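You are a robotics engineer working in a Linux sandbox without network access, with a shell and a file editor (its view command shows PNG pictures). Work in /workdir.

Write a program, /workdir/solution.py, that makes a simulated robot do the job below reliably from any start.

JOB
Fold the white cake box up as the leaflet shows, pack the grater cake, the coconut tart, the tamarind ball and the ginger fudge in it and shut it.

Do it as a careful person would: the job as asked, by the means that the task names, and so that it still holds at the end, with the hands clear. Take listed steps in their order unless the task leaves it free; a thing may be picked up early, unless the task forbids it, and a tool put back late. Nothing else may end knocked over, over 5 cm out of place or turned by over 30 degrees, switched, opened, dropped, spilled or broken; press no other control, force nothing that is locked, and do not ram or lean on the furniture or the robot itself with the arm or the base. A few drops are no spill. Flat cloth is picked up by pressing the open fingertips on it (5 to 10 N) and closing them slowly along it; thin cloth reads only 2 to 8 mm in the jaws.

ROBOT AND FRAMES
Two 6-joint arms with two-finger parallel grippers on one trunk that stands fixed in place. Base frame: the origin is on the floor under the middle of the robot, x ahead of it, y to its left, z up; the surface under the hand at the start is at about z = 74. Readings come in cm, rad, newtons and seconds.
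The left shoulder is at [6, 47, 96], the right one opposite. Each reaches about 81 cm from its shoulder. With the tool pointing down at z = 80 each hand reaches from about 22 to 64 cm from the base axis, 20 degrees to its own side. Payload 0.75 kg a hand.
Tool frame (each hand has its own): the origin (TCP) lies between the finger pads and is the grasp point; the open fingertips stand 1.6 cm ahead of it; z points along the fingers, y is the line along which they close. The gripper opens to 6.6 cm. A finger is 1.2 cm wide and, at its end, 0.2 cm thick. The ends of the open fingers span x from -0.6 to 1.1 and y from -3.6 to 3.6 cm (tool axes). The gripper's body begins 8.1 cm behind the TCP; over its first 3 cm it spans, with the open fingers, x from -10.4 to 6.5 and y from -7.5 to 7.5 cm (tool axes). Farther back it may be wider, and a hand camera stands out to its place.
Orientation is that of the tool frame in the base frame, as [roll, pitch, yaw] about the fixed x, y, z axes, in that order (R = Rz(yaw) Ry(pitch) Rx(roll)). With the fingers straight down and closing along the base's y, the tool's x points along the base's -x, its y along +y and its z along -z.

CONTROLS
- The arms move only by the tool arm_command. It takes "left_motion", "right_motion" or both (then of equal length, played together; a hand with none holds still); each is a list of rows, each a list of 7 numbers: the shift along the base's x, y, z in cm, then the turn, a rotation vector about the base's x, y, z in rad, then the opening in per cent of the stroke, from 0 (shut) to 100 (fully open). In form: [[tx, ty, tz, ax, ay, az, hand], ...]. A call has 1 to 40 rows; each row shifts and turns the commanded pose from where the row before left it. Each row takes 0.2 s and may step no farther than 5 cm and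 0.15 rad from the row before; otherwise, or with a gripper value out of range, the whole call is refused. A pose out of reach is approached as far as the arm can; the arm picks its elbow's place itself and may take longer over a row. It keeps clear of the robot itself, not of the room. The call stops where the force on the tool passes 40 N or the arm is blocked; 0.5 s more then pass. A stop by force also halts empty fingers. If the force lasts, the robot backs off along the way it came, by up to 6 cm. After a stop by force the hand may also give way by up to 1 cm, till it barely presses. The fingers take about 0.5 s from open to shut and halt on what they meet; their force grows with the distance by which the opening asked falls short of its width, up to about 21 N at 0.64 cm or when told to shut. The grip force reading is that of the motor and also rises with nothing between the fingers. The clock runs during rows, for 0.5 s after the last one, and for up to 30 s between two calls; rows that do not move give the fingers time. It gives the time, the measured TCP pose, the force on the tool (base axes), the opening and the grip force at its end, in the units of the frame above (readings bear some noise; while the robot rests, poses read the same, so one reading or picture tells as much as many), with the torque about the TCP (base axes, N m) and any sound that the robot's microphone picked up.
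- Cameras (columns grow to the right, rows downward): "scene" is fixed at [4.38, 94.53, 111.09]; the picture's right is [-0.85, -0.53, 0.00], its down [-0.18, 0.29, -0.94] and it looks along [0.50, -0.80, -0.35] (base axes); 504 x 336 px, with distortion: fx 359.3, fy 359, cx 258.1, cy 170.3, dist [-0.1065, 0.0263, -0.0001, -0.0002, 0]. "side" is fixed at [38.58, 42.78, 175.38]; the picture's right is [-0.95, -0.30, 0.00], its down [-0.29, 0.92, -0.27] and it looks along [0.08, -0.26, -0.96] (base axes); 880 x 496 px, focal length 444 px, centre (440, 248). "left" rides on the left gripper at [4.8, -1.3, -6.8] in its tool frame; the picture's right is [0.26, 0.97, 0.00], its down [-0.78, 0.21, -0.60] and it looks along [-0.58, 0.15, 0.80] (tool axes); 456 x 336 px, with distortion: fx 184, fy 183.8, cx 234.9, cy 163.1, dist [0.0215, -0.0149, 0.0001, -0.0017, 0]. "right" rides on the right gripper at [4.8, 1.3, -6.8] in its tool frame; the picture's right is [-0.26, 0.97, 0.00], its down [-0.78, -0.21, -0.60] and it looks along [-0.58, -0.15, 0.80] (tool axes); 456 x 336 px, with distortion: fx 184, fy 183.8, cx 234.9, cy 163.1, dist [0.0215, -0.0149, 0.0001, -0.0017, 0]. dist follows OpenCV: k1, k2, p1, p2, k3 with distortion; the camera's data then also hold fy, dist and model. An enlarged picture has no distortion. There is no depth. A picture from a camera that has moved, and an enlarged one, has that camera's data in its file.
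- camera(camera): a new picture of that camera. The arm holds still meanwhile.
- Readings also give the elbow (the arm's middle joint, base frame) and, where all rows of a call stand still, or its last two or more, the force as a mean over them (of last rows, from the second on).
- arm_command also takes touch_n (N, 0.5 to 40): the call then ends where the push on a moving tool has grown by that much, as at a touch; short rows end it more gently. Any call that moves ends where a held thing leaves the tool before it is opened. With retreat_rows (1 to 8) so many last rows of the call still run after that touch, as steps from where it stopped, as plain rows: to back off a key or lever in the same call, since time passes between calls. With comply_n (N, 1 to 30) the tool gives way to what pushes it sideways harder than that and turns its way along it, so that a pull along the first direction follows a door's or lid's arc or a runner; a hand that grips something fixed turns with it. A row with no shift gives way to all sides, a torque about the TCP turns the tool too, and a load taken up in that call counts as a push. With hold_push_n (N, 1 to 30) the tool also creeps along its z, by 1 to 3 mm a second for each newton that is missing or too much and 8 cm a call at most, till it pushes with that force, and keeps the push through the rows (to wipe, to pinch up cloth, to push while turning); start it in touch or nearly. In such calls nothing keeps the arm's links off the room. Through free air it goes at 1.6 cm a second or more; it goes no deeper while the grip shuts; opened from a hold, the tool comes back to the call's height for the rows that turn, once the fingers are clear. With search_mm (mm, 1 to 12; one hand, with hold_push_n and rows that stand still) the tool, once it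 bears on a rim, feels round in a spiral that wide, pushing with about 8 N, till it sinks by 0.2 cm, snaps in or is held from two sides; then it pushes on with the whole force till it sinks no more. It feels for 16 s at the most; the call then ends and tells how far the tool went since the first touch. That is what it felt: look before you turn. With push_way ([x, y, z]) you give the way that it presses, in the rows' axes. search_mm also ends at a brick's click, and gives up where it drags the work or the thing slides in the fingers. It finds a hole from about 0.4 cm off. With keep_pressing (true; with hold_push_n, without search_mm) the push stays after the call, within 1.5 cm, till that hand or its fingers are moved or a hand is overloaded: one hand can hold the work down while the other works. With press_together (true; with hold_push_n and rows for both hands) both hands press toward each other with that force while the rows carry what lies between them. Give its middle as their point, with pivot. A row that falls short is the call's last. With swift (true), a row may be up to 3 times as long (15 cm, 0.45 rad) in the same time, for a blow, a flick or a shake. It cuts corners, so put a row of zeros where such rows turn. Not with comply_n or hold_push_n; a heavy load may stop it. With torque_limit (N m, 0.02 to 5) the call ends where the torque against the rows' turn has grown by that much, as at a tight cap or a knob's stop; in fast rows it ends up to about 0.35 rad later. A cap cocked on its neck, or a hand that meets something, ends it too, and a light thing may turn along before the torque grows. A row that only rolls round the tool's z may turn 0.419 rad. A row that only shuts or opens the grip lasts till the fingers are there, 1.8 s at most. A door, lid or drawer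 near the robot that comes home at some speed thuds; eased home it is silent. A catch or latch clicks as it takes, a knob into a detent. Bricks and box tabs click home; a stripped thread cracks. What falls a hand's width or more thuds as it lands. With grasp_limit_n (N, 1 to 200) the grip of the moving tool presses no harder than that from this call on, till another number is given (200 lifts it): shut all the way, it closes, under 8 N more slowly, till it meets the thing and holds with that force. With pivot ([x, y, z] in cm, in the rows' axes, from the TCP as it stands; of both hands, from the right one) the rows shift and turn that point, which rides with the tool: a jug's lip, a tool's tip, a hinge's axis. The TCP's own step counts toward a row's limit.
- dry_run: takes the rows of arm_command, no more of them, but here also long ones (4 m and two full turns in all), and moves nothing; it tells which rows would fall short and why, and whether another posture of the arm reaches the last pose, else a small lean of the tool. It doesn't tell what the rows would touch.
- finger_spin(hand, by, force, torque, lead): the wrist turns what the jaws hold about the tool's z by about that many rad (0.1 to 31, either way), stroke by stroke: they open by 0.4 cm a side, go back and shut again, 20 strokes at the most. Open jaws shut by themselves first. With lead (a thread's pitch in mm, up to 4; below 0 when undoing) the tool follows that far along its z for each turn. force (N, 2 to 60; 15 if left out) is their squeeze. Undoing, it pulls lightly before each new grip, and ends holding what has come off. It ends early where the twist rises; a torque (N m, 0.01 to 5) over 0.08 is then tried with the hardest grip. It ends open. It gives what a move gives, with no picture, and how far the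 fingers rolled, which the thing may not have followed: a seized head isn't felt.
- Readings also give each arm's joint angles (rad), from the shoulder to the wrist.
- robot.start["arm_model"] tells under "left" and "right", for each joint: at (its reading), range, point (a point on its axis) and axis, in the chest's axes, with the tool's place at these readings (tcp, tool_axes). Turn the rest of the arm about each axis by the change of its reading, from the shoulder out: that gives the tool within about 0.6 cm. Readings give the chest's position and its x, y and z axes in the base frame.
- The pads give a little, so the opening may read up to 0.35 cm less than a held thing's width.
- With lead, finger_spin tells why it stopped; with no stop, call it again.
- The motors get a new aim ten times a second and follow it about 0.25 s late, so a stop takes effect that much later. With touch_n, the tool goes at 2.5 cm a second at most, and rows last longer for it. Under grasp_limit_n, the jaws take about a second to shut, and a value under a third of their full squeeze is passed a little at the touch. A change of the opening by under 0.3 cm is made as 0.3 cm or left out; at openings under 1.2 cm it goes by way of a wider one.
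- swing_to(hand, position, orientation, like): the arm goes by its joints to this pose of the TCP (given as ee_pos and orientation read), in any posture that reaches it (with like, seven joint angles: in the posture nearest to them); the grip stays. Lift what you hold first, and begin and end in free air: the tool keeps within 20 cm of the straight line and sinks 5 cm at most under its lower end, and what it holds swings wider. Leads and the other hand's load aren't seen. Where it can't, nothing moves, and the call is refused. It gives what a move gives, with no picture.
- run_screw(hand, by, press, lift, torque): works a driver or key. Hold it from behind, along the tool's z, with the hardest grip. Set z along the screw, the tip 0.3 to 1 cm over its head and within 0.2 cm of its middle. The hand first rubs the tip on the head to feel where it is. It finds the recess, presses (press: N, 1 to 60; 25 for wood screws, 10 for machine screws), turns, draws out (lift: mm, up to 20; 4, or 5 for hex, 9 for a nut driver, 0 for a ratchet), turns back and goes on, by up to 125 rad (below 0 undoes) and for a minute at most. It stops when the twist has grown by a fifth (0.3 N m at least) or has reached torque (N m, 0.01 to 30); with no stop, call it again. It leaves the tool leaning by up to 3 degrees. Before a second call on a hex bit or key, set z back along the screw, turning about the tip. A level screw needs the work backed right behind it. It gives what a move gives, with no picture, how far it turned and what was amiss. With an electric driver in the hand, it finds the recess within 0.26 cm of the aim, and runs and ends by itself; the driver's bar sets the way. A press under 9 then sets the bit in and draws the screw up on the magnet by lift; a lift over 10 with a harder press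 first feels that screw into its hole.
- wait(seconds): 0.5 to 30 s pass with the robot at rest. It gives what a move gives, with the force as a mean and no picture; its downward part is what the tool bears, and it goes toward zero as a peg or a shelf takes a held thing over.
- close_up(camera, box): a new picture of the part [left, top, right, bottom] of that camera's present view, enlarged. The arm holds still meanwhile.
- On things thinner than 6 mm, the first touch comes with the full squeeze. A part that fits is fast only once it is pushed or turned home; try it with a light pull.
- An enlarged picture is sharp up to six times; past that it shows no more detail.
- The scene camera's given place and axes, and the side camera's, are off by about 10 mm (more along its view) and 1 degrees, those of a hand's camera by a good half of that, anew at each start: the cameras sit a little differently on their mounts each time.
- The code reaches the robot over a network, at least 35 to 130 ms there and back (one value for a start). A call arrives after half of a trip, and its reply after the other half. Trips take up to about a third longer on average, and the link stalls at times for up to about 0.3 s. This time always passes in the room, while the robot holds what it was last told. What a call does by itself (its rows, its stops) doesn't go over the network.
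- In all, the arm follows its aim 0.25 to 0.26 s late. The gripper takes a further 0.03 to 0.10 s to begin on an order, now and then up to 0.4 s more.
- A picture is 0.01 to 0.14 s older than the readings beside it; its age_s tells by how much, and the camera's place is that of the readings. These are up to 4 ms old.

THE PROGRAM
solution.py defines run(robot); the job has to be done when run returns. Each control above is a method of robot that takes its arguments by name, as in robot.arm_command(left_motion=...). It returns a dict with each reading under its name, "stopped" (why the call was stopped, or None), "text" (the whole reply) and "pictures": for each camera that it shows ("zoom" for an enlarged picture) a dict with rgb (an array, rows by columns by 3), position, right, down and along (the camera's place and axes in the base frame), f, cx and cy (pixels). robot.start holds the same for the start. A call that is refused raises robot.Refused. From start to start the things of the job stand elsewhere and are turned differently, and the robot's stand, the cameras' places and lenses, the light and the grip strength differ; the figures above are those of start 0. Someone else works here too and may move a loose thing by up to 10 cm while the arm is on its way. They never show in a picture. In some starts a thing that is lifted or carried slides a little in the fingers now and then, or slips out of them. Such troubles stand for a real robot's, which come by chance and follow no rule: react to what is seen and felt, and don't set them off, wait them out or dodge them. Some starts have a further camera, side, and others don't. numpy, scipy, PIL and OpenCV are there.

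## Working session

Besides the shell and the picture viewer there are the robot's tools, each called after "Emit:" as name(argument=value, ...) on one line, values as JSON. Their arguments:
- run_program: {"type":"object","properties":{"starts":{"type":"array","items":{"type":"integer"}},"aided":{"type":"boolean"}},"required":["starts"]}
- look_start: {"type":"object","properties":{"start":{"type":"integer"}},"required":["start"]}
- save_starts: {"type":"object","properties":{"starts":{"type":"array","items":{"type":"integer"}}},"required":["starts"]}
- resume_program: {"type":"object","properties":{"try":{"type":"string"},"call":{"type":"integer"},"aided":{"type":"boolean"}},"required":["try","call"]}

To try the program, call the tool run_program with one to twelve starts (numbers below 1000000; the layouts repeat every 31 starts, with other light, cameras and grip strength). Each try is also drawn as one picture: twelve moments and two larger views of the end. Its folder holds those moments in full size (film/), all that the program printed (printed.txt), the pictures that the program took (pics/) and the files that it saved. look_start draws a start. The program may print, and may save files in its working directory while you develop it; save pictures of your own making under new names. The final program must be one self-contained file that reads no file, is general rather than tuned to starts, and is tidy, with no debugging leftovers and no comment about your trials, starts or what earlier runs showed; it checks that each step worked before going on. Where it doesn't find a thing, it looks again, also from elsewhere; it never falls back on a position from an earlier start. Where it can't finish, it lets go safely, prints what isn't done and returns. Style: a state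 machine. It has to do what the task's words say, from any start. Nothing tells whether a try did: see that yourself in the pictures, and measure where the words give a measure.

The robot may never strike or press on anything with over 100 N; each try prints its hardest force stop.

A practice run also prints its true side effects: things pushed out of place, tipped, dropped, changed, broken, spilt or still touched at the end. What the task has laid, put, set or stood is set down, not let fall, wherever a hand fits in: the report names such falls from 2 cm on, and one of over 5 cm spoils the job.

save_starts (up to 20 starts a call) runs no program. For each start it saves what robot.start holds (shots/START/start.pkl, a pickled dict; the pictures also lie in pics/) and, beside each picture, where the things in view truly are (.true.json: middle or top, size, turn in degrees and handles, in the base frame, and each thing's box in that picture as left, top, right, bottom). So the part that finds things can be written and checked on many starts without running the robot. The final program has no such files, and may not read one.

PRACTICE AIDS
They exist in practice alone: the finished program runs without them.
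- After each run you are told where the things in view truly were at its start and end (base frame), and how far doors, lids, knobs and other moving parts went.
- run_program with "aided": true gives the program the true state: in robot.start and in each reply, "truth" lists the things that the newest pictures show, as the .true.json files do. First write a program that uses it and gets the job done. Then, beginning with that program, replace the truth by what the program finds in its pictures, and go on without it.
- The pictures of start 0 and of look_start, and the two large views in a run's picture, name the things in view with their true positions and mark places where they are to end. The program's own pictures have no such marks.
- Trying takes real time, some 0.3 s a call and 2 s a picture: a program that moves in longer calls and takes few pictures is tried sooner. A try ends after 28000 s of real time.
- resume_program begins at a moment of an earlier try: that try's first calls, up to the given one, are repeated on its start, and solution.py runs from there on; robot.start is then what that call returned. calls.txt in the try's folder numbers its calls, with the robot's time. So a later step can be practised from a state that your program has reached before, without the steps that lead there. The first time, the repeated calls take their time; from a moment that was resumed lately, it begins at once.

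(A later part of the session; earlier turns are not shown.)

```bash
cd /workdir; cat src/job.py
```

```text
# ---------------------------------------------------------------- the job

SIDES = ('right side', 'left side')
BACK_EARS, FRONT_EARS = ('left back ear', 'right back ear'), ('right front ear', 'left front ear')
WINGS = ('right lid wing', 'left lid wing')
ENDS, CLOSED = (-16.5, 31.8), 174

# How the front and the lid may stand after a step: name -> (angle, doubt)
ROLLED = {'front wall': (89.5, 1.5), 'wall top': (78, 5), 'inner wall': (101, 5)}
FRONTS = [ROLLED] + [{name: (angle, 9) for name, angle in zip(FRONT, angles)} for angles in ((2, 5, 9), (47, 5, 8), (45, 35, 12), (30, 60, 15))]
SHUT = {'back wall': (88, 2), 'lid': (94, 3), 'lid flap': (85, 2)}
AJAR = {'back wall': (86, 3), 'lid': (80, 4), 'lid flap': (88, 8)}
LIDS = [SHUT, AJAR] + [{'back wall': (wall, 9), 'lid': (lid, 9), 'lid flap': (55, 9)} for wall, lid in ((35, 12), (48, 32), (50, 55))]


class Job(Bench):
    """The states of the job. Each one ends with a look, so that what follows rests on what has really come about."""

    def __init__(self, robot):
        super().__init__(robot)
        self.done, self.tries = set(), Counter()
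        self.tray, self.home, self.sweets, self.grasp = None, None, {}, None

    # ------------------------------------------------------------ getting ready

    def find_blank(self):
        views, self.first = self.first, None
        if not views:
            self.withdraw(self.right)
            for y in (18, 36):
                self.left.fly((np.array([40., y + 8 * np.random.rand(), 104]), yawed(np.random.uniform(-30, 30)) @ HANGING, STROKE), 28)
                views = (views or []) + [self.photo('left')]
            views += [self.photo(view.name) for view in self.fixed]
        if self.tracker.find_blank(views) and self.tracker.share > .72:
            self.room.find_leaflet(views)
            self.room.find_table(views)
            if self.room.foot is not None:
                self.done.add('found')

    def calibrate(self, hand, spots):
        """Learn the errors of an arm's joints from pictures of the blank in unlike postures."""
        used = [hand.q]
        for x, y, distance in spots:
            def worth(pose, q):
                return min(np.linalg.norm((q - other) * [1, 1, 1, 1, 1, .4]) for other in used) - .25 * np.abs(q - hand.q).max()
            if self.watch(hand, self.box.at(x, y), distance, worth):
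                used.append(hand.q)
                self.tracker.expect(slide=.05, turn=.1, bend=0)
                view = self.photo(hand.name)
                if not self.tracker.update([view]):
                    self.look(hand)

    def learn_left(self):
        self.withdraw(self.right)
        self.look()
        self.calibrate(self.left, ((0, 6, 24), (0, -8, 17), (0, 22, 17), (0, 2, 15), (0, 12, 20), (0, -4, 22)))
        self.done.add('left learnt')

    def learn_right(self):
        self.withdraw(self.left)
        self.calibrate(self.right, ((0, -12, 26), (0, -12, 17), (0, -8, 21), (0, -15, 15), (0, -10, 18)))
        self.withdraw(self.right)
        self.done.add('right learnt')

    def draw_blank(self, y, goal):
        """Draw the flat blank over the table by one of its ends."""
        def way(box, *variant):
            return slide_way(box.at(0, y, CARD), goal + CARD * UP, *variant)
        poses, _ = self.approach(self.left, way, self.presses(self.left, self.box.at(0, y)))
        self.slide(self.left, poses, 5)
        self.expect(self.box.drawn(y, goal), slide=1.5, turn=4)
        self.look()

    def lift_lid(self):
        """Bend the lid up a little, so that pressing on it will raise the front of the blank."""
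        left, length = self.left, DEPTH['lid'] + DEPTH['lid flap']
        self.withdraw(left)
        self.hold_down(self.right, 'inner wall', 0, -16.5, 13)
        poses, _ = self.approach(left, lid_way, swayed((0, -10, 10), .01))
        cut = Section(*self.box.crease('lid'))
        left.reach(poses[1])
        left.press(3, 6)
        left.push([(left.p + cut.axes @ [2.3, 0, 0], None, None, 12)], 1.5)
        angles = (0, 4, 9, 16, 25, 35, 47, 58)
        for a, b in zip(angles, angles[1:]):
            step = cut.place(polar(b, length)) - cut.place(polar(a, length))
            left.push([(left.p + step, None, None, 5)], 4, cut.point - cut.place(polar((a + b) / 2)))
        left.move([(left.p + cut.axes @ [-6, 0, -4], None, None, 5), (left.p + cut.axes @ [-10, 0, -3], None, None)])
        self.expect(slide=.6, turn=2, folds={'lid': (14, 10), 'lid flap': (2, 5)})
        self.withdraw(self.right)
        self.look()

    def take_front(self):
        """Press the lid down so that the front rises, and take its edge with the right hand."""
        left, right = self.left, self.right
        self.hold_down(left, 'lid', 0, 25, 5)
        self.lifted, rise = True, self.box.folds['lid']
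        tipped = self.box.folded({'lid': 0}).tipped('lid', rise * .35)
        self.expect(tipped, slide=.5, folds={'lid': (rise * .55, 4), 'back wall': (-2, 3)})
        self.look()
        poses, _ = self.approach(right, front_way, swayed())
        right.reach(poses[1], .3)
        right.reach(poses[2], .3)
        right.move(poses[3:4])
        self.busy = {right}
        left.shift(10 * UP)
        self.expect(self.box.level(), slide=.6, turn=2, folds={'lid': (10, 5), 'front wall': (5, 5), 'wall top': (11, 8), 'inner wall': (18, 10)})
        if right.width < .1:
            raise Setback('the front edge was missed')
        self.look()
        self.grasp = self.box.axes.T @ (right.tip - self.box.origin)

    holding_front = property(lambda self: self.right in self.busy and .08 < self.right.width < 1.2 and self.grasp is not None)

    def front_at(self, box, rows, lean=0.):
        """The right hand's pose that holds the front edge of a box."""
        R = spin(box.axes[:, 0] * np.radians(lean)) @ self.right.R
        return box.at(*self.grasp) - TIP * R[:, 2], R, None, rows

    def ramp(self):
        """Raise the front of the blank till the edges of the sides stand clear of the table."""
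        flat = self.box.level().folded({'lid': 0, 'back wall': 0})
        ramp = flat.tipped('lid', 17)
        self.right.move([self.front_at(ramp, 9)])
        self.lifted = True
        self.expect(ramp, slide=1, turn=2, folds={'lid': (16, 5), 'back wall': (0, 4), 'wall top': (6, 5), 'inner wall': (21, 5)}, bend=3)
        self.look()

    def turn_up(self, name, alongs, top):
        """Catch a panel's raised edge between the left fingers, roll it up and press it over so far that it springs back upright."""
        left, right = self.left, self.right

        def flat(box):
            return box.level().folded({'lid': 0, 'back wall': 0})

        def way(box, *variant):
            return catch_way(box, flat(box), name, top, *variant)
        variants = {(along, sway, end, flip): .02 * k + abs(sway) * .002 + abs(sway - end) * .003 + abs(end) * .001
                    for k, along in enumerate(alongs) for sway, flip in swayed() if sway > -30 for end in {sway, 0}}
        poses, _ = self.approach(left, way, variants)
        left.move(poses[1:2])
        left.reach(poses[2])
        left.move(poses[3:4])
        if left.width < .1:
            raise Setback('the %s was missed' % name)
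        down = flat(self.box)
        self.move({left: [(*poses[4][:3], 10)], **({right: [self.front_at(down, 10)]} if self.lifted else {})})
        self.lifted = False
        left.push(poses[5:8], 4)
        left.move(poses[8:10])
        if poses[11:]:
            left.press(8, 5)
            left.push(poses[10:12], 8)
            left.push(poses[11:13], 9)
            left.push(poses[13:14] + [stay(6)], 11, keep_pressing=True)
            self.call('wait', seconds=8)
        left.move(poses[14:] or poses[10:])
        ears = {ear: (-16, 11) for ear in PANELS if PANELS[ear][0] == name}
        held = {'wall top': (12, 5), 'inner wall': (32, 5), **ears} if name in SIDES else {}
        self.expect(down, slide=.7, turn=2, bend=2, folds={name: (.6 * top - 3, 28), 'lid': (8, 6), 'back wall': (0, 3), **held})
        self.look()

    def raise_side(self, name):
        if self.box.folds[name] < 35:
            self.ramp()
        self.turn_up(name, (-2, -.5), 170)

    def turn_ear(self, name):
        left = self.left

        def way(box, *variant):
            return ear_way(box, name, 163, *variant)
        variants = {(sway, end, flip): (abs(sway) + abs(sway - end) + abs(end)) * .002
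                    for sway, end, flip in product((0, 15, -15), (0, 15, -15), (False, True))}
        poses, _ = self.approach(left, way, variants)
        left.reach(poses[1], .25)
        left.move(poses[2:3])
        if left.width < .1:
            raise Setback('the %s was missed' % name)
        left.move(poses[3:13] + [stay(8)])
        left.move(poses[13:])
        left.shift(-.7 * UP, rows=3)
        left.let_go(3, 8)
        self.expect(slide=.5, turn=2, bend=2, folds={name: (80, 28)})
        self.look()

    def soften_back(self):
        """Bend the back crease once, since a fresh one is stiffer than the lid's and would not rise before it."""
        left, right = self.left, self.right
        self.hold_down(left, 'back wall', 0, 12.4, 10, {(self.box.yaw - 90 + turn, lean, flip): abs(turn) * .003 + abs(lean - 20) * .003
                                                        for turn in (0, -20, 20) for lean in (12, 20, 28) for flip in (False, True)})
        flat = self.box
        arc = [self.front_at(flat.tipped('back wall', angle), 2, angle / 6) for angle in np.linspace(0, 48, 8)]
        arc = [pose for pose in arc if right.kin.margin(right.kin.posture(*pose[:2]), *pose[:2]) > 0]
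        right.move(arc[1:] + [stay(5)])
        right.move(arc[-2::-1])
        left.shift(10 * UP)
        self.busy.discard(left)
        self.done.add('back softened')
        self.expect(slide=.7, turn=2, bend=3, folds={'back wall': (8, 7), 'lid': (8, 6)})
        self.look()

    def release_front(self):
        self.right.let_go(4, 5)
        self.grasp = None
        self.withdraw(self.right)
        self.expect(slide=.5, turn=2, folds={'wall top': (6, 6), 'inner wall': (12, 10)})
        self.look()

    # ------------------------------------------------------------ the front

    def carry(self, goal):
        """Slide the box to a new stand by its left side."""
        left = self.left
        self.withdraw(self.right)

        def way(box, *variant):
            return carry_way(box, goal, *variant)
        variants = {(along, sway, flip): abs(along - 3) * .01 + abs(sway) * .003 for along in (3, 0) for sway, flip in swayed(SWAYS[:5])}
        poses, _ = self.approach(left, way, variants)
        left.reach(poses[1], .3)
        left.move(poses[2:])
        left.reach(poses[3], .3)
        left.let_go(3.5, 8)
        self.expect(self.box.stood(*goal.origin[:2], goal.yaw), slide=1, turn=4, bend=2)
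        self.look()

    def stand_off(self):
        """Bring the left hand over the lid, where it leaves the front to the right hand."""
        self.busy.discard(self.left)
        self.left.fly((self.box.at(0, 14, self.headroom + 7), self.left.R, STROKE), self.headroom)

    def turn_front_ear(self, name):
        """Turn an ear in while the right hand keeps the front wall flat under it."""
        side, yaw = np.sign(PANELS[name][3][1][0]), self.box.yaw
        self.stand_off()
        variants = {(yaw + 88 - 12 * side + turn, lean, flip): abs(turn) * .003 + abs(lean - 38) * .01 + .05 * flip
                    for turn in (0, -15, 15) for lean in (32, 38, 44) for flip in (False, True)}
        self.hold_down(self.right, 'front wall', -5.7 if side > 0 else 6.7, -12.8, 8, variants)
        self.turn_ear(name)
        self.stand_off()
        self.busy.discard(self.right)
        self.right.shift(8 * UP)

    def lift_front(self):
        """Scoop up the flat front with the right hand while the left one holds the base."""
        right = self.right
        self.withdraw(right)
        self.hold_down(self.left, 'base', 0, 4.5, 12, self.presses(self.left, self.box.at(0, 4.5), leans=(10, 20, 28)))
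        poses, _ = self.approach(right, scoop_way, swayed())
        right.reach(poses[1], .3)
        right.press(3, 6)
        right.push([(right.p + self.box.axes @ [0, 2.4, 0], None, None, 10)], 1.5)
        right.move(poses[2:-2] + [stay(8)])
        right.move(poses[-2:])
        self.busy.clear()
        self.left.shift(12 * UP)
        self.withdraw(right)
        self.expect(slide=.5, turn=2, folds={'front wall': (45, 15), 'wall top': (8, 10), 'inner wall': (10, 12)})
        self.look()

    def roll_front(self):
        """Raise the front wall, roll its top and the inner wall over the ears and click the tabs home."""
        left = self.left
        self.withdraw(self.right)
        poses, variant = self.approach(left, roll_way, swayed(SWAYS[:5]))
        left.reach(poses[1], .3)
        left.move(poses[2:5])
        left.push(poses[5:], 4)
        self.busy, cut = {left}, Section(*self.box.crease('front wall'), *variant)
        left.move(hand_over_way(cut, cut.where(left, MIDDLE)))
        self.expect(self.box.stood(*self.box.at(0, 1.9)[:2], self.box.yaw), slide=1, turn=3,
                    folds={'front wall': (78, 8), 'wall top': (62, 10), 'inner wall': (35, 15)})
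        self.look()
        cut = Section(*self.box.crease('front wall'), *variant)
        poses = tuck_way(cut, cut.where(left, INNER)[0])
        for part in (poses[:4], poses[4:5], poses[5:7], poses[7:]):
            left.move(part)
        self.clicks = 0
        for _ in range(3):
            left.move(rock_way(cut, (0, 11)))
            left.push(rock_way(cut, (0, -14)), 6)
            if self.clicks >= 2:
                break
        left.move([(None, None, 3.5, 3), (left.p + 8 * UP, None, None, 3)])
        self.busy.clear()
        self.expect(slide=.7, turn=2, bend=3)
        self.look(outcomes=[ROLLED] if self.clicks >= 2 else FRONTS)

    def seat_front(self):
        """Press on the rolled wall's top, so that its tabs sit fully in their slots."""
        for x in (0, 4.5, -4.5):
            self.hold_down(self.left, 'wall top', x, -13.95, 15, {(self.box.yaw - 90, 0, flip): 0 for flip in (False, True)})
            self.lift_off(self.left)
            if self.clicks >= 2:
                break
        self.look(outcomes=[ROLLED] if self.clicks >= 2 else FRONTS)
        if self.rolled:
            self.settled = {'wall top': (86, 1), 'inner wall': (93, 1), **dict.fromkeys(FRONT[:1] + FRONT_EARS + SIDES, (89.7, .3))}
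            self.done.add('front seated')

    rolled = property(lambda self: self.box.folds['front wall'] > 82 and sum(self.box.folds[name] for name in FRONT) > 250)

    # ------------------------------------------------------------ the lid

    def hold_box(self):
        if self.right not in self.busy:
            self.stand_off()
            self.hold_down(self.right, 'base', 0, -2, 11)

    def raise_wing(self, name):
        self.hold_box()
        self.turn_up(name, (24, 22), 174)

    def raise_flap(self, name):
        """Fold the flap up, but not for good: its spring against the front wall is what will hold the lid shut."""
        self.hold_box()
        self.turn_up(name, (0, -3, 3), 122)

    def stand_wall(self):
        """Raise the back wall by the lid with the left hand; gives the variant of its way."""
        left = self.left

        def way(box, *variant):
            return wall_way(box, *variant) + lower_way(box, *variant)
        poses, variant = self.approach(left, way, swayed((0, -8, 8, -15, 15, -25, 25), .005))
        left.move(poses[1:2])
        left.reach(poses[2], .3)
        left.move(poses[3:10])
        self.busy.add(left)
        self.expect(slide=.6, turn=2, folds={'back wall': (87, 8), 'lid': (38, 12)})
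        self.look()
        return variant

    def raise_back(self):
        self.hold_box()
        poses = wall_way(self.box, *self.stand_wall())
        if self.box.folds['back wall'] > 78:
            self.done.add('back raised')
        self.left.move(poses[-2:4:-1] + [above(poses[0], 3)])
        self.busy.clear()
        self.lift_off(self.right)
        self.expect(slide=.6, turn=2, folds={'back wall': (14, 10), 'lid': (14, 10)})
        self.look()

    def shut(self):
        """Bring the lid down with the left hand while the right one stops the box and tucks the flap in."""
        left, right = self.left, self.right
        variants = {(turn, lean, flip): abs(turn) * .03 + abs(lean - 48) * .01 + .1 * flip
                    for turn in (0, -8, 8) for lean in (48, 42, 54) for flip in (False, True)}
        self.withdraw(left)
        tucks, stop = self.approach(right, stop_way, variants)
        right.move(tucks[1:2])
        right.reach(tucks[2], .3)
        variant = self.stand_wall()
        left.move(lower_way(self.box, *variant)[:3])
        for _ in range(3):
            if self.tuck_flap(variant, stop):
                break
        left.shift(self.box.axes @ [0, 8, 10])
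        self.busy.clear()
        self.withdraw(right)
        self.expect(slide=.6, turn=2)
        self.look(outcomes=LIDS)

    def tuck_flap(self, variant, stop):
        """Hold the lid ajar, turn its flap in over the front wall and press the lid home; True if it went down."""
        left, right = self.left, self.right
        left.move(lower_way(self.box, *variant)[3:4])
        self.expect(slide=.6, turn=2, folds={'back wall': (88, 2), 'lid': (62, 6), 'lid flap': (60, 6)})
        self.look()
        if self.box.folds['back wall'] < 78 or not 138 < self.closure < 163:
            raise Setback('the lid did not come down as it should')
        lowers, tucks = lower_way(self.box, *variant), stop_way(self.box, *stop)
        right.move(tucks[3:5])
        right.move(tucks[5:9])
        self.move({left: lowers[4:], right: tucks[9:11]})
        right.move(tucks[11:])
        left.press(12, 12)
        self.expect(slide=.6, turn=2)
        self.look(outcomes=(SHUT, AJAR))
        return self.closure > CLOSED

    closure = property(lambda self: self.box.folds['back wall'] + self.box.folds['lid'])

    # ------------------------------------------------------------ tray and sweets

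    def glance(self):
        """Note the sweets that the right hand's camera shows well; gives those and the picture."""
        view = self.photo('right')
        found = find_sweets(view, self.room, TABLE + .35)
        self.sweets.update(found)
        return found, view

    def look_over(self, spot, distance, jitter=0):
        right = self.right
        self.withdraw(self.left)
        spot = spot + np.r_[np.random.uniform(-jitter, jitter, 2), 0]
        self.watch(right, spot, distance,
                   lambda pose, q: -pose[1][2, 2] - .1 * np.abs(q - right.q).max() + .04 * jitter * np.random.rand())
        return self.glance()

    def spot_tray(self, sweets, view):
        views = [view] + [self.photo(view.name) for view in self.fixed]
        near, yaw, turn = (*self.tray, 36) if self.tray else (np.median([place for place, _ in sweets.values()], axis=0), 0, 90)
        *tray, fit = find_tray(views, near, yaw, 12, turn)
        if fit < .25:
            raise Setback('the tray was not found')
        self.tray = tray

    def survey(self):
        sweets, view = self.look_over(self.tray[0] if self.tray else np.array([50, -7, TABLE]), 27, 3)
        if not self.tray and len(sweets) < 3:
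            raise Setback('the sweets were not found')
        self.spot_tray(sweets, view)

    def move_tray(self, goal):
        """Slide the tray by a fingertip set in its middle."""
        right = self.right

        def way(_, *variant):
            return slide_way(self.tray[0] + TRAY_FLOOR * UP, goal + TRAY_FLOOR * UP, *variant)
        self.withdraw(self.left)
        poses, _ = self.approach(right, way, self.presses(right, self.tray[0]), lambda: self.spot_tray(*self.glance()))
        self.home = self.home or self.tray
        self.slide(right, poses, 8)
        self.tray, self.sweets = (goal, self.tray[1]), {}
        self.survey()
        self.withdraw(right)

    def seek(self, name):
        """Look for a sweet on the tray, in the box, between the two and round about."""
        for share, jitter in ((0, 2), (1, 2), (.5, 3), (0, 12), (1, 12), (.5, 18)):
            if name in self.look_over(self.tray[0] + share * (self.box.origin - self.tray[0]), 27, jitter)[0]:
                return

    def crowding(self, name, pose):
        """By how much the open fingers round a sweet lack room beside the others and the box's walls."""
        p, R, opening = pose
        tips = p + np.outer([-.5, .5], R[:, 1] * opening)
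        walls = np.abs(np.abs((tips - self.box.origin) @ self.box.axes)[:, :2].max(1) - 8.3)
        others = [np.linalg.norm((tips - place)[:, :2], axis=1) - 2.4 for other, (place, _) in self.sweets.items() if other != name]
        return max(0, 1.2 - np.min([walls] + others))

    def pack(self, name):
        right = self.right

        def way(box, *variant):
            return pack_way(box, name, *self.sweets[name], *variant)

        def look():
            if name not in self.glance()[0]:
                del self.sweets[name]
                raise Setback('the %s is not where it was' % name)
        self.withdraw(self.left)
        variants = {(heading, turn, lean, flip): lean * .004 + abs(turn) * .004 + abs(heading - 50) * .0005
                    + .2 * self.crowding(name, way(self.box, heading, turn, lean, flip)[2])
                    for heading in range(-70, 171, 30) for turn in (0, -12) for lean in (0, 10, 16, 21, 26) for flip in (False, True)}
        poses, variant = self.approach(right, way, variants, look)
        right.reach(poses[1], .25)
        right.move([(*poses[2], 4)])
        right.grip(0, 6, grasp_limit_n=3)
        try:
            self.bring(name, lambda box: way(box, *variant))
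        except Setback:
            del self.sweets[name]
            if right.width > 1.2:
                right.move([above((right.p, None, 0), max(0, poses[3][0][2] - right.p[2])), poses[3], (*poses[2][:2], 0)], laden=True)
            raise

    def bring(self, name, way):
        """Take the sweet in the right hand to its spot in the box, and set it down."""
        right = self.right

        def carry(poses):
            right.move(poses, laden=True)
            if right.width < 1.2:
                raise Setback('the %s is not in the hand' % name)
        carry(way(self.box)[3:5])
        self.look()
        poses = way(self.box)
        carry(poses[4:6])
        carry([(*poses[6], 4)])
        right.grip(right.width + .9, 5)
        right.shift(9 * UP)
        self.sweets[name] = self.box.at(*SPOTS[name], CARD), 0
        self.done.add(name)

    def check_packing(self):
        """See that each sweet lies in the box, clear of where the lid's wings and flap will go."""
        self.sweets = {}
        for jitter in (0, 4, 4):
            if len(self.sweets) < len(SPOTS):
                self.look_over(self.box.origin, 23, jitter)
        self.look()
        for name in SPOTS:
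            if name not in self.sweets:
                self.seek(name)
            if name not in self.sweets:
                print('The %s was set down in the box, but shows neither there nor elsewhere.' % name)
                continue
            place, yaw = self.sweets[name]
            x, y, _ = ((SWEETS[name][0] @ yawed(yaw).T + place - self.box.origin) @ self.box.axes).T
            if np.abs(x).max() > 7.1 or y.min() < -7.1 or y.max() > 8.6:
                self.done.discard(name)
        if self.done >= set(SPOTS):
            self.done.add('packed')
```

```bash
cd /workdir; cat src/machine.py src/bench.py
```

```text
# ---------------------------------------------------------------- the state machine

class Machine(Job):
    """decide() names the state that serves the first goal not yet met; a setback leads to recover() and a new decision."""
    PATIENCE = {'place_blank': 20, 'carry': 16, 'move_tray': 8, 'take_front': 8, 'lift_lid': 8}
    STIRRED = {'lift_lid': [{'lid': (10, 10)}], 'take_front': [{'lid': (12, 8), 'inner wall': (10, 10)}],
               'soften_back': [{'lid': (8, 8), 'back wall': (6, 8)}], 'lift_front': FRONTS, 'roll_front': FRONTS, 'seat_front': FRONTS,
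               'raise_back': LIDS + [{'lid': (8, 8), 'back wall': (6, 8)}], 'shut': LIDS}

    # ------------------------------------------------------------ where things should stand

    def stand(self, phase):
        """Where the box is within reach of both hands for a phase of the work."""
        edge, shoulder = self.room.corner[0], self.right.kin.shoulder
        if phase == 'flat':
            return self.box.stood(max(np.clip(self.room.leaflet_at(22) - 18.5, 39.5, 42.5), edge + 9.5), 22.5, 8)
        if phase == 'front':
            return self.box.stood(max(39, edge + 9), 20, -12)
        x = max({'packing': 35, 'shutting': 36}.get(phase, 37.5), edge + 6)
        y = shoulder[1] + np.sqrt((62.3 if phase == 'packing' else 65.5) ** 2 - (x - shoulder[0]) ** 2)
        if phase == 'packing':
            return self.box.stood(x, y, -15)
        if phase == 'shutting':
            stands = [self.box.stood(x, y + shift, -12) for shift in range(14)]
            return next((box for box in stands if self.gap([box], *(self.home or self.tray)) > .5), stands[-1])
        lid = min(43.2, self.room.leaflet_at(35) - 19) if phase == 'right lid wing' else 45
        return self.box.stood(x, y, -np.degrees(np.arcsin((lid - x) / 24)))

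    @staticmethod
    def gap(boxes, place, yaw, front=8.8):
        """How far a tray at a place is from boxes that reach so far to the front."""
        points = np.array([box.at(x, y) for box in boxes for x in np.linspace(-8.3, 8.3, 5) for y in np.linspace(-front, 8, 6)])
        return (np.abs((points - place) @ yawed(yaw)) - TRAY / 2)[:, :2].max(1).min()

    def tray_goal(self):
        """The nearest place at which the tray is on the table, within reach and out of the way."""
        here, yaw = self.tray
        flat, packing = [self.stand('flat'), self.stand('front')], [self.stand('packing')]

        def cost(place):
            gap = min(self.gap(flat, place, yaw, 20), self.gap(packing, place, yaw))
            reach = np.linalg.norm((place - self.right.kin.shoulder)[:2])
            return max(0, 2 - gap) + max(0, reach - 60) + 2 * max(0, 8 - self.room.inside(place)) + .1 * np.linalg.norm(place - here)
        best = min((np.array([x, y, TABLE]) for x in range(42, 62, 2) for y in np.arange(-24, 0, 1.5)), key=cost)
        return best if cost(here) > cost(best) + 1 else None

    def next_draw(self):
        """By which end to draw the flat blank, and whereto. One that lies far askew is swung round bit by bit."""
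        goal, shoulder = self.stand('flat'), self.left.kin.shoulder
        if abs(wrapped(goal.yaw - self.box.yaw)) < 45:
            front, back = (goal.at(0, y) - self.box.at(0, y) for y in ENDS)
            y = ENDS[int(np.linalg.norm(front) / .8 < abs(back @ goal.axes[:, 0]) / 2)]
            return y, goal.at(0, y)

        def draws(box):
            for y, heading, length in product(ENDS + (-8, 22), range(0, 360, 30), (7, 15)):
                way = box.at(0, y) + np.outer([0, 1], np.r_[polar(heading, length), 0])
                reach = np.linalg.norm((way - shoulder)[:, :2], axis=1)
                if self.room.inside(way) > 2 and 27 < reach.min() and reach.max() < 63 and self.room.off_leaflet(way) > 4:
                    yield y, way[1]

        def cost(box):
            rim, middle = box.origin + RIM @ box.axes[:, :2].T, box.at(0, 6.7)
            room = min(self.room.off_leaflet(rim), rim[:, 0].min() - 18, self.room.inside(middle) - 7,
                       np.linalg.norm(rim - self.tray[0], axis=1).min() - 13)
            return .3 * np.linalg.norm(middle - goal.at(0, 6.7)) + .4 * abs(wrapped(box.yaw - goal.yaw)) + 1.5 * max(0, -room)
        plans = [(0, self.box, None)]
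        for _ in range(3):
            ahead = [(spent, box.drawn(*draw), first or draw) for spent, box, first in plans for draw in draws(box)]
            plans = sorted(((.3 * spent + cost(box), box, first) for spent, box, first in ahead), key=lambda plan: plan[0])[:14]
        if not plans:
            raise Setback('the blank is out of reach')
        return plans[0][2]

    def place_blank(self):
        self.draw_blank(*self.next_draw())

    def astray(self, phase, cm, degrees):
        goal = self.stand(phase)
        return np.linalg.norm(goal.origin - self.box.origin) > cm or abs(wrapped(goal.yaw - self.box.yaw)) > degrees

    def unfolded(self, names, good, enough):
        """The first of some panels that has not yet stood well; after two tries, less will do."""
        for name in names:
            if self.box.folds[name] >= (good if self.tries[name] < 2 else enough):
                self.done.add(name)
        return next((name for name in names if name not in self.done), None)

    # ------------------------------------------------------------ deciding

    def decide(self):
        for stage in (self.get_ready, self.fold_sides, self.fold_front, self.fold_lid, self.fill, self.finish):
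            step = stage()
            if step:
                return step

    def get_ready(self):
        if 'found' not in self.done:
            return self.find_blank,
        if 'lost' in self.done:
            return self.find_again,
        if 'left learnt' not in self.done:
            return self.learn_left,
        if not self.tray:
            return self.survey,
        if 'tray placed' not in self.done:
            goal = self.tray_goal()
            if goal is not None and self.tries['move_tray'] < 3:
                return self.move_tray, goal
            self.done.add('tray placed')

    def fold_sides(self):
        side, ear = self.unfolded(SIDES, 85.5, 83), self.unfolded(BACK_EARS, 83, 76)
        if not side and not ear and 'back softened' in self.done:
            return self.holding_front and (self.release_front,)
        if self.holding_front:
            return (self.raise_side, side) if side else (self.turn_ear, ear) if ear else (self.soften_back,)
        if self.astray('flat', 2.2, 6):
            return self.place_blank,
        if 'right learnt' not in self.done:
            return self.learn_right,
        return (self.lift_lid,) if self.box.folds['lid'] < 9 else (self.take_front,)

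    def fold_front(self):
        if 'front seated' in self.done:
            return None
        if self.rolled:
            return self.seat_front,
        ear = self.unfolded(FRONT_EARS, 83, 76)
        if self.astray('front', 3.5, 10):
            return self.carry, self.stand('front')
        if ear:
            return self.turn_front_ear, ear
        return (self.lift_front,) if self.box.folds['front wall'] < 30 else (self.roll_front,)

    def fold_lid(self):
        wing, flap = self.unfolded(WINGS, 90, 87), self.unfolded(['lid flap'], 45, 40)
        if wing:
            outward = (self.box.at(0, 24) - self.stand(wing).at(0, 24))[0] * (1 if wing == 'right lid wing' else -1)
            if self.astray(wing, 2.5, 12) or outward > 1.2:
                return self.carry, self.stand(wing)
            return self.raise_wing, wing
        if flap or 'back raised' not in self.done:
            if self.astray('left lid wing', 3.5, 15):
                return self.carry, self.stand('left lid wing')
            return (self.raise_flap, flap) if flap else (self.raise_back,)

    def fill(self):
        if 'packed' in self.done:
            return None
        name = next((name for name in SPOTS if name not in self.done), None)
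        if not name:
            return self.check_packing,
        if self.astray('packing', 1.5, 8):
            return self.carry, self.stand('packing')
        return (self.pack if name in self.sweets else self.seek), name

    def finish(self):
        if self.closure < CLOSED:
            return (self.carry, self.stand('shutting')) if self.astray('shutting', 2, 8) else (self.shut,)
        if self.home and np.linalg.norm(self.tray[0] - self.home[0]) > 2:
            return self.move_tray, self.home[0]

    # ------------------------------------------------------------ setbacks

    def let_go_of_all(self):
        for hand in self.hands:
            if not (hand is self.right and self.holding_front):
                with suppress(Setback):
                    if self.box and hand.tip[2] < TABLE + self.headroom:
                        hand.let_go(min(max(hand.width + 1.5, 3), STROKE), 5)
                with suppress(Setback):
                    self.withdraw(hand)

    def recover(self, outcomes):
        """Let go, and see how things stand now."""
        self.let_go_of_all()
        self.lifted &= self.holding_front
        if self.box:
            self.expect(slide=1.5, turn=5, bend=3)
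            try:
                self.look(self.left, outcomes=outcomes)
            except Setback:
                self.done.add('lost')

    def find_again(self):
        """Look for the box from elsewhere, with less trust in what was known of it."""
        self.grasp, self.lifted = None, False
        self.let_go_of_all()
        spot = self.box.at(*np.random.uniform(-6, 6, 2))
        self.watch(self.left, spot, 30, lambda pose, q: -pose[1][2, 2] + .2 * np.random.rand())
        self.expect(self.box.level(), slide=3, turn=10, bend=8)
        if self.tracker.update([self.photo(name) for name in ['left'] + [view.name for view in self.fixed]]):
            self.look()
            self.done.discard('lost')

    def step(self, state, *arguments):
        """Run one state; False if it has been tried too often."""
        names = [name for name in arguments if isinstance(name, str)]
        key = names[0] if names and state != self.seek else state.__name__
        self.tries[key] += 1
        if self.tries[key] > self.PATIENCE.get(key, 6):
            return False
        try:
            state(*arguments)
        except Setback as setback:
            print('%s: %s' % (' '.join([state.__name__] + names), setback))
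            self.recover(self.STIRRED.get(state.__name__, [{name: (45, 35) for name in names if name in PANELS}]))
        return True

    def run(self):
        step = self.decide()
        while step and self.step(*step):
            step = self.decide()
        self.grasp = None
        self.let_go_of_all()
        if step:
            goals = {'the box is not folded': 'back raised' in self.done, 'the sweets are not all packed': 'packed' in self.done,
                     'the lid is not shut': 'packed' in self.done and self.closure >= CLOSED}
            undone = [text for text, met in goals.items() if not met] or ['the tray is not back in its place']
            print('Gave up at %s: %s.' % (step[0].__name__, ', '.join(undone)))
        else:
            print('The box is folded, packed and shut.')


def run(robot):
    Machine(robot).run()


# ---------------------------------------------------------------- looking and reaching

class Bench(Rig):
    """The robot with its eyes on the box, and the moves that many steps share."""
    GAZE = unit([-.36, 0, .93])

    def __init__(self, robot):
        super().__init__(robot)
        self.tracker = Tracker({hand.name: hand.kin for hand in self.hands})
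        self.first = [self.view(name, picture) for name, picture in robot.start['pictures'].items()]
        self.fixed = [view for view in self.first if view.joints is None]
        self.busy, self.lifted, self.settled = set(), False, {}

    box = property(lambda self: self.tracker.box)
    headroom = property(lambda self: max(self.box.corners()[:, 2].max() - TABLE + 4, 9))

    def view(self, name, picture):
        hand = next((hand for hand in self.hands if hand.name == name), None)
        return self.tracker.aim(View(name, picture, hand.joints, hand in getattr(self, 'busy', ())) if hand else View(name, picture))

    def photo(self, name):
        return self.view(name, self.call('camera', camera=name)['pictures'][name])

    def close_ups(self, points):
        """Enlarged pictures from the fixed cameras of the space round some points."""
        views = []
        for view in self.fixed:
            pixels = self.tracker.aim(view).project(points[:, None] + np.r_[np.eye(3), -np.eye(3)] * 4).reshape(-1, 2)
            low, high = np.clip(pixels.min(0), 0, view.size - 40), np.clip(pixels.max(0), 40, view.size)
            reply = self.call('close_up', camera=view.name, box=[int(x) for x in (*low, *np.maximum(high, low + 40))])
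            views.append(self.view(view.name, reply['pictures']['zoom']))
        return views

    def expect(self, box=None, folds=(), **doubts):
        self.tracker.expect(box, lift=1.5 * self.lifted, folds={**self.settled, **dict(folds)}, **doubts)

    def look(self, *hands, outcomes=({},)):
        """Bring the estimate of the box up to date; by default every hand that is near it takes a picture."""
        self.expect()
        corners = np.concatenate([self.box.folded({name: folds[name][0] for name in folds}).corners() for folds in outcomes])
        hands = hands or [hand for hand in self.hands if np.linalg.norm(corners - hand.p, axis=1).min() < 25]
        views = self.close_ups(corners) + [self.photo(hand.name) for hand in hands]
        if not self.tracker.update(views, outcomes):
            raise Setback('the box is not where it was')
        return views

    def viewpoints(self, hand, target, distance):
        """Poses, with their joints, from which a hand's camera looks at a target."""
        other = self.right if hand is self.left else self.left
        for lean, heading, roll in product((5, 22, 40), range(0, 360, 40), range(0, 360, 40)):
            R = yawed(heading) @ spin([0, -np.radians(lean), 0]) @ yawed(roll - heading) @ HANGING
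            p = target - distance * R @ self.GAZE
            q = hand.kin.posture(p, R)
            apart = min(np.linalg.norm((p - k * R[:, 2] - other.p + k * other.R[:, 2])[:2]) for k in (0, 15))
            if hand.kin.margin(q, p, R) > .2 and abs(q[3]) < 1.4 and abs(q[5]) < 2.2 and p[2] > TABLE + 10 and apart > 20:
                yield (p, R, STROKE), q

    def watch(self, hand, target, distance, worth):
        """Fly to the viewpoint of a target that is worth most."""
        choices = list(self.viewpoints(hand, target, distance))
        if not choices:
            return False
        hand.fly(max(choices, key=lambda choice: worth(*choice))[0], self.headroom)
        return True

    def withdraw(self, hand):
        """Take a hand up and out of the other one's way."""
        self.busy.discard(hand)
        place = np.array([36., -18., 96.] if hand is self.right else [34., 36., 98.])
        place[2] = max(place[2], TABLE + self.headroom) if self.box else 100
        hand.fly((place, HANGING, STROKE), self.headroom if self.box else 26)

    def approach(self, hand, way, variants, look=None):
        """Choose the best variant of way(box, ...), fly to its start, and lay it out anew on a look from there."""
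        for _ in range(3):
            score, variant = hand.kin.best(partial(way, self.box), variants)
            if score < -.35:
                raise Setback('no way for the %s arm' % hand.name)
            start = way(self.box, *variant)[0]
            hand.fly(start, self.headroom)
            (look or self.look)()
            poses = way(self.box, *variant)
            if np.linalg.norm(poses[0][0] - start[0]) < 2.5:
                hand.reach(poses[0], .6)
                return poses, variant
        raise Setback('the box keeps moving')

    @staticmethod
    def presses(hand, spot, headings=(0, -40, 40, -80, 80), leans=(0, 10, 20, 28, 35, 42)):
        """Variants (heading, lean, flip) for pressing on a spot, leaning about the way from the shoulder."""
        d = spot - hand.kin.shoulder
        return {(np.degrees(np.arctan2(d[1], d[0])) + turn, lean, flip): lean * .002 + abs(turn) * .0003
                for turn in headings for lean in leans for flip in (False, True)}

    def hold_down(self, hand, panel, x, y, force, variants=None):
        """Press on a panel with shut fingertips, and keep pressing."""
        def way(box, *variant):
            return press_way(box.at(x, y, CARD, panel), *variant)
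        poses, _ = self.approach(hand, way, variants or self.presses(hand, self.box.at(x, y)))
        hand.reach(poses[1], .3)
        hand.press(force, 8 + int(4 * (poses[2][0][2] - TABLE - TIP)), keep_pressing=True)
        self.busy.add(hand)

    def lift_off(self, hand, height=9):
        self.busy.discard(hand)
        hand.shift(height * UP)

    def slide(self, hand, poses, force):
        """Set the fingertips on a flat thing and slide it over the table."""
        hand.reach(poses[1], .4)
        hand.press(force, 6)
        p, R = poses[2][:2]
        for _ in range(3):
            rest = np.linalg.norm((p - hand.p)[:2])
            if rest > .4:
                hand.push([(np.r_[p[:2], hand.p[2]], R, None, int(rest / 1.2) + 2)], force)
        hand.shift(9 * UP)
```

```bash
cd /workdir; cat src/ways.py src/box.py
```

```text
# ---------------------------------------------------------------- ways of the hands

OUTER, MIDDLE, INNER = 1, 0, -1
BACK, LID = PANELS['back wall'][1][1], PANELS['lid'][1][1]
FRONT = ('front wall', 'wall top', 'inner wall')
OVERLAP = 1.8
SPOTS = {'grater cake': (3.1, 2.2), 'ginger fudge': (-3.1, 3), 'coconut tart': (-3, -2.9), 'tamarind ball': (3.2, -3)}
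SWAYS = (0, -10, 10, -20, 20, -30, 30)


class Section:
    """Hand poses in a cut across a crease. A point is (out from the crease, up); a lean tips the hand outward,
    a sway tips it along the crease, and a flip rolls it half round."""

    def __init__(self, point, axes, sway=0, flip=False):
        self.point, self.axes, self.sway, self.flip = point, axes, sway, flip

    def place(self, point):
        return self.point + self.axes @ [-point[0], 0, point[1]]

    def at(self, point, lean=0, opening=0, finger=OUTER, rows=1):
        """The pose that puts one fingertip, or the middle between both, at a point."""
        (c, s), (cos, sin) = polar(lean), polar(self.sway)
        across = self.axes @ [c, 0, s]
        R = frame(self.axes @ [cos * s, sin, -cos * c], across) @ (FLIP if self.flip else np.eye(3))
        return self.place(point) + finger * across * opening / 2 - TIP * R[:, 2], R, opening, rows

    def pinch(self, angle, radius, opening=0, rows=1, height=CARD / 2):
        """The pose of fingers astride a panel folded by an angle, their tips at a radius from the crease."""
        return self.at(polar(angle, radius) + [0, height], 90 - angle, opening, MIDDLE, rows)

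    def local(self, place):
        return ((place - self.point) @ self.axes)[::2] * [-1, 1]

    def where(self, hand, finger=OUTER):
        across = hand.R[:, 1] * np.sign(hand.R[:, 1] @ self.axes[:, 0])
        return self.local(hand.tip - finger * across * hand.width / 2)


def above(pose, height):
    return (pose[0] + height * UP, *pose[1:3])


def stay(rows):
    return None, None, None, rows


def swayed(sways=SWAYS, cost=.003):
    return {(sway, flip): abs(sway) * cost for sway in sways for flip in (False, True)}


def pointing(spot, heading, lean, flip, opening=0.):
    """Both fingertips level at a spot, the fingers pointing down and toward a heading."""
    return Section(spot, yawed(heading - 90), lean, flip).at((0, 0), 0, opening, MIDDLE)


def press_way(spot, heading, lean, flip):
    pose = pointing(spot, heading, lean, flip)
    return [above(pose, 7), above(pose, 1.2), pose]


def slide_way(spot, goal, *variant):
    pose = pointing(spot, *variant)
    return [above(pose, 8), above(pose, 1), pointing(goal, *variant)]


def lid_way(box, sway, flip):
    """Up to the far edge of the flat lid with the open fingers, and round with that edge."""
    cut, length = Section(*box.crease('lid'), sway, flip), DEPTH['lid'] + DEPTH['lid flap']
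    return [cut.at(point, 20, STROKE) for point in ((length + 1, 7), (length + .8, .3), polar(58, length))]


def front_way(box, sway, flip):
    """Under the raised front edge of the blank, and shut on it."""
    edge = box.at(-4, -18.87, CARD / 2, 'inner wall')
    cut, height = Section(np.r_[edge[:2], TABLE], yawed(box.yaw + 90), sway, flip), edge[2] - TABLE
    z = max(.7, height - 2.6)
    out = .5 - (height - z) * np.tan(np.radians(40))
    return [cut.at((out + 2.5, z + 4), 40, STROKE), cut.at((out + 2.5, z), 40, STROKE), cut.at((out, z), 40, STROKE),
            cut.at((out - .4, z + 1), 40, 0, rows=8), cut.at((out, z + 10), 40, 0)]


def catch_way(box, down, name, top, along, sway, end_sway, flip):
    """Astride a panel's raised edge, shut on it, and round with it about its crease, which by then lies as in `down`."""
    angle, depth, radius = box.folds[name], DEPTH[name], DEPTH[name] - OVERLAP
    cut, lean = Section(*box.crease(name, along), sway, flip), np.clip(75 - angle, 10, 25)
    back = polar(90 - lean)
    under = polar(angle, depth) + [0, CARD / 2] + polar(-lean, np.interp(angle, (20, 60), (.6, 1.5))) - (depth - radius + .2) * back
    under += max(0, TABLE + .5 - cut.place(under)[2]) * np.array([.1, 1])
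    way = [cut.at(point, lean, STROKE) for point in (under + 6 * back + [.7, 0], under + [.7, 0], under)]
    way.append(cut.pinch(90 - lean, radius, rows=12))
    for a in (86, 98, 110, min(top, 122), 100 if top > 122 else 70):
        cut = Section(*down.crease(name, along), np.interp(a, (70, 98), (sway, end_sway)), flip)
        way.append(cut.pinch(a, radius, height=.3))
    return way + (flatten_way(cut, depth, top) if top > 122 else [cut.pinch(70, r, 3.5, 3) for r in (radius, radius + 9)])


def flatten_way(cut, depth, top):
    """The inner finger goes to stand on the card, while the outer one sweeps a standing panel over and lets it rise."""
    def span(point, rows=4):
        d = point - np.array([-5.1, CARD])
        return cut.at(point, -np.degrees(np.arctan2(d[1], d[0])), min(np.linalg.norm(d), STROKE), rows=rows)
    radius = depth - 1.15
    way = [(*above(span((.7, radius - .4)), .6), 10), span((-1.2, radius - .6))]
    way += [span(polar(angle, radius + .1) + [0, CARD], 5) for angle in (144, 152, top)]
    return way + [cut.at(point, 0, 4, rows=4) for point in (polar(130, depth - .6), (1.2, depth - .5), (1.2, 10))]


def ear_way(box, name, top, sway, end_sway, flip):
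    """Astride a standing ear from above, shut on it, round about its upright crease and back to square."""
    side, end = np.sign(PANELS[name][3][1])
    corner, angle = box.at(side * 8.15, end * 8.33, CARD / 2), box.folds[name]
    slant = np.clip(88 - box.folds[PANELS[name][0]], 0, 10)
    up = box.axes @ np.insert(polar(90 - slant) * [side, 1], 1, 0)

    def pose(a, height, opening, rows=1):
        along, (c, s) = spin(up * np.radians(a) * side * end) @ box.axes[:, 1] * end, polar(np.interp(a, (20, 90), (sway, end_sway)))
        R = frame(s * along - c * up, np.cross(up, along)) @ (FLIP if flip else np.eye(3))
        return corner + up * height + along * np.interp(a, (30, 120), (4., 4.4)) - TIP * R[:, 2], R, opening, rows
    wide = np.interp(angle, (70, 100), (4.5, 3))
    way = [pose(angle, 9, wide), pose(angle, 2.9, wide), pose(angle, 2.9, 0, 6)]
    return way + [pose(a, 2.9, 0, 2) for a in (*np.linspace(angle, top, 11)[1:], *np.linspace(top, 95, 4)[1:])]


def carry_way(box, goal, along, sway, flip):
    """Astride the left side wall, shut on it, and on with it to a new stand."""
    here, there = (Section(*b.crease('left side', along), sway, flip) for b in (box, goal))
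    angle = np.clip(box.folds['left side'], 80, 95)
    return [here.pinch(angle, 9, 3.5), here.pinch(angle, 2.6, 3.5), here.pinch(angle, 2.6, rows=6), there.pinch(angle, 2.6, rows=10)]


def scoop_way(box, sway, flip):
    """Under the edge of the flat front with the open fingers, up with it, and back."""
    cut, length = Section(*box.crease('front wall'), sway, flip), 10.2
    points = [(length + 1.7, 7), (length + 1.7, .4)] + [polar(a, length) - polar(48, .9) for a in (9, 15, 25, 35, 47)]
    points += [polar(58, 9), polar(73, 8.4), polar(88, 7.8), polar(98, 7.5), (8, 6.5), (12, 11.5)]
    return [cut.at(point, 42, 6.5, rows=2) for point in points]


def roll_way(box, sway, flip):
    """Astride the inner wall, shut on it, up with the front wall and on over the top."""
    cut, hold = Section(*box.crease('front wall'), sway, flip), 2.8
    point = cut.local(box.at(0, PANELS['inner wall'][1][1] - hold, CARD / 2, 'inner wall'))
    finger = np.clip(sum(box.folds[name] for name in FRONT), 68, 135)
    way = [cut.at(point + polar(finger, d), 90 - finger, w, MIDDLE, n) for d, w, n in ((7, 5, 1), (0, 5, 1), (0, 0, 8))]
    for wall, inner in ((60, 78), (74, 90), (84, 104), (92, 118), (98, 131), (102, 143), (104, 154)):
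        point = polar(wall, DEPTH['front wall']) + polar(inner, DEPTH['wall top'] + hold) + [0, CARD / 2]
        way.append(cut.at(point, 90 - max(inner, finger), 0, MIDDLE, 2))
    return way


def hand_over_way(cut, pinched):
    """From the pinch on the rolled-over inner wall: the outer finger keeps it down while the other comes out from under it."""
    hinge = pinched - polar(154, 2.8)
    return [cut.at(hinge + polar(angle, 2.8) + [0, .4], lean, opening, OUTER, 3) for angle, lean, opening in
            ((163, -50, 1.2), (170, -30, 3), (176, -10, 4.2), (180, 14, 4.2), (180, 14, 0), (180, 0, 0))]


def tuck_way(cut, out):
    """The inner finger stays on the inner wall, the outer one steps over the front wall, and both go down astride."""
    way = [cut.at((out, z), lean, opening, INNER, 3) for z, lean, opening in ((5.6, -32, 0), (5.6, -32, 5.5), (5.5, -15, 5.5), (5.5, 18, 5.5))]
    return way + [cut.at((.2, z), lean, opening, OUTER, 5) for z, lean, opening in ((3.7, 22, 3.6), (3.4, 14, 3), (2.9, 4, 2.6), (2.2, 0, 3), (1, 0, 3))]


def rock_way(cut, leans):
    """Shut on the doubled front wall and rock, which lifts the tabs over the base and then pulls them into their slots."""
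    return [(*cut.at((.25, 1), lean, 1.)[:2], 0, 6) for lean in leans]


def pack_way(box, name, place, yaw, heading, turn, lean, flip):
    """Astride a sweet, up with it, over the box's wall and down; the hand keeps its lean, so the sweet stays level."""
    def grasp(spot, toward, opening):
        p, R, *_ = pointing(spot + 1.3 * UP, toward, lean, flip)
        return p + .6 * R[:, 2], R, opening
    solid = SWEETS[name][0]
    heading += wrapped(4 * (yaw - heading)) / 4 * (len(solid) == 8)
    width = np.ptp(solid @ yawed(heading - yaw)[:, 1])
    pick, held = (grasp(place, heading, opening) for opening in (min(width + 2.6, STROKE), 0))
    put, free = (grasp(box.at(*SPOTS[name], CARD + .3), box.yaw + 90 + turn, opening) for opening in (0, width + .9))
    return [above(pick, 8), above(pick, 2.4), pick, above(held, 6), above(put, 5.7), above(put, 2), put, free, above(free, 9)]


def wall_way(box, sway, flip):
    """Under the far end of the lid with shut fingers, and up and along it till the back wall stands."""
    cut = Section(*box.crease('back wall'), sway, flip)
    low = np.clip(cut.local(box.crease('lid flap')[0])[1] - 1.6, .5, 3.5)
    points = [((26, 9), 46), ((25.5, low + 1.5), 46), ((23.3, low), 46), ((20, low), 46), ((19, 3.7), 50),
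              ((13, 9), 55), ((7.8, 9.3), 55), ((3.9, 8.5), 55), ((1.6, 7.4), 55), ((-1.8, 7.3), 47)]
    return [cut.at(point, lean, rows=3) for point, lean in points]


def lower_way(box, sway, flip):
    """On from the standing wall: one finger bears down on the lid while the other stands behind the wall."""
    cut = Section(*box.crease('back wall'), sway, flip)

    def fork(lid, behind, rows):
        ahead = STROKE * polar(35)[0] - behind
        return cut.at((-ahead, 5.2 + ahead / np.tan(np.radians(lid))), 35, STROKE, INNER, rows)
    return [cut.at((-4.2, 8.3), 40, rows=4), fork(53, 2.1, 8), fork(58, 1.3, 4), fork(64, .6, 5), fork(80, .6, 8), fork(87, .6, 6)]


def stop_way(box, turn, lean, flip):
    """The right hand's way: behind the front wall as a stop, then up to the lid's flap, in with it, and away."""
    def on_flap(lid, flap, radius):
        return box.folded({'back wall': 88, 'lid': lid, 'lid flap': flap}).at(0, 29.86 + radius, -.45, 'lid flap')
    lid, flap = np.clip(box.folds['lid'] + box.folds['back wall'] - 88, 56, 72), min(box.folds['lid flap'], 70)
    spots = [box.at(0, y, z) for y, z in ((-13, 9), (-11, 4), (-9.2, 4), (-14, 4.5), (-14, 11.5))]
    spots += [on_flap(lid, angle, 2.7) for angle in (flap - 35, flap, 85, 112)] + [on_flap(79, 115, 2), on_flap(84, 110, 1.5), box.at(0, -12, 9)]
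    return [(*pointing(spot, box.yaw + 90 + turn, lean, flip, 3)[:3], rows) for spot, rows in zip(spots, [4] * 9 + [8, 6, 4])]


# ---------------------------------------------------------------- the box

CARD = .3


def mirrored(half):
    return half + [(-x, y) for x, y in half[::-1]]


def blank():
    """The flat blank, cm: name -> (parent, point on the crease, way out from it, outline). Y runs toward the lid."""
    panels = {
        'base': (None, (0, 0), (0, 1), mirrored([(8.15, -8.65), (8.15, 8.65)])),
        'front wall': ('base', (0, -8.65), (0, -1), mirrored([(8.25, -13.56), (8.25, -8.65)])),
        'wall top': ('front wall', (0, -13.56), (0, -1), mirrored([(7.85, -14.24), (7.85, -13.56)])),
        'inner wall': ('wall top', (0, -14.24), (0, -1), mirrored([(7.55, -18.87), (7.55, -14.24)])),
        'back wall': ('base', (0, 8.65), (0, 1), mirrored([(8.12, 8.65), (8.12, 13.59)])),
        'lid': ('back wall', (0, 13.59), (0, 1), mirrored([(7.72, 13.59), (7.72, 29.86)])),
        'lid flap': ('lid', (0, 29.86), (0, 1), mirrored([(7.25, 29.86), (6.05, 33.83)]))}
    for side, s in (('left ', -1), ('right ', 1)):
        for name, parent, crease, out, outline in (
                ('side', 'base', (8.15, 0), (1, 0), [(8.15, -8.35), (13.05, -8.35), (13.05, 8.35), (8.15, 8.35)]),
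                ('front ear', side + 'side', (8.15, -8.33), (0, -1),
                 [(8.44, -14.27), (11.8, -14.27), (12.8, -12.3), (12.8, -8.33), (8.44, -8.33)]),
                ('back ear', side + 'side', (8.15, 8.33), (0, 1),
                 [(8.44, 8.33), (12.8, 8.33), (12.8, 11.94), (11.8, 13.92), (8.44, 13.92)]),
                ('lid wing', 'lid', (7.66, 0), (1, 0), [(7.66, 14.2), (9.3, 14.85), (10.15, 15.8), (10.9, 17.1),
                                                        (11.76, 18.66), (11.76, 27.5), (7.66, 29.05)])):
            panels[side + name] = (parent, (s * crease[0], crease[1]), (s * out[0], out[1]),
                                   [(s * x, y) for x, y in outline[::s]])
    return panels


PANELS = blank()
RIM = np.array(mirrored([(7.5, -18.9), (12.8, -13), (13, 0), (12.8, 13), (11.8, 27.5), (6, 33.8)]))
DEPTH = {name: ((np.array(outline) - crease) @ out).max() for name, (_, crease, out, outline) in PANELS.items()}


class Box:
    """Where the box stands (middle of the base's underside, axes) and how far each crease is folded, in degrees."""

    def __init__(self, origin, axes, folds=()):
        self.origin, self.axes = np.array(origin, float), axes
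        self.folds = {**dict.fromkeys(PANELS, 0.), **dict(folds)}

    yaw = property(lambda self: np.degrees(np.arctan2(self.axes[1, 0], self.axes[0, 0])))

    def folded(self, folds):
        return Box(self.origin, self.axes, {**self.folds, **folds})

    def stood(self, x, y, yaw):
        return Box([x, y, TABLE], yawed(yaw), self.folds)

    def drawn(self, y, goal):
        """Where the flat blank trails to when the point y of its middle line is drawn to a goal."""
        start, tail = self.at(0, y), self.at(0, 6.7 - 230 / (y - 6.7))
        length = np.linalg.norm(tail - start)
        for point in np.linspace(start, goal, 12):
            tail = point + unit(tail - point) * length
        along = unit(tail - goal) * -np.sign(y)
        return self.stood(*(goal - along * y)[:2], np.degrees(np.arctan2(-along[0], along[1])))

    def tipped(self, name, angle):
        """The box with its base raised about one of the lid's creases, while the lid stays where it is."""
        point, axes = self.crease(name)
        turn = spin(-axes[:, 1] * np.radians(angle))
        return Box(point + turn @ (self.origin - point), turn @ self.axes, {**self.folds, name: self.folds[name] + angle})

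    def level(self):
        """The box with its base flat on the table, let down about the back crease."""
        point = self.crease('back wall')[0] - yawed(self.yaw) @ [0, PANELS['back wall'][1][1], 0]
        return self.stood(*point[:2], self.yaw)

    def corners(self, names=PANELS):
        return np.array([self.at(x, y, CARD, name) for name in names for x, y in PANELS[name][3]])

    def placement(self, name):
        """Turn and shift that take a panel from the flat blank to where it is."""
        parent, crease, out, _ = PANELS[name]
        if parent is None:
            return self.axes, self.origin
        R, t = self.placement(parent)
        turn, crease = spin(np.radians(self.folds[name]) * np.array([out[1], -out[0], 0.])), np.r_[crease, CARD / 2]
        return R @ turn, t + R @ (crease - turn @ crease)

    def at(self, x, y, z=0., on='base'):
        R, t = self.placement(on)
        return t + R @ [x, y, z]

    def crease(self, name, along=0.):
        """A point under a crease, and axes in which the unfolded panel lies toward -x."""
        parent, (x, y), (u, v), _ = PANELS[name]
        R, t = self.placement(parent)
        return t + R @ [x + along * abs(v), y + along * abs(u), 0], R @ np.array([[-u, v, 0], [-v, -u, 0], [0, 0, 1.]])
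```

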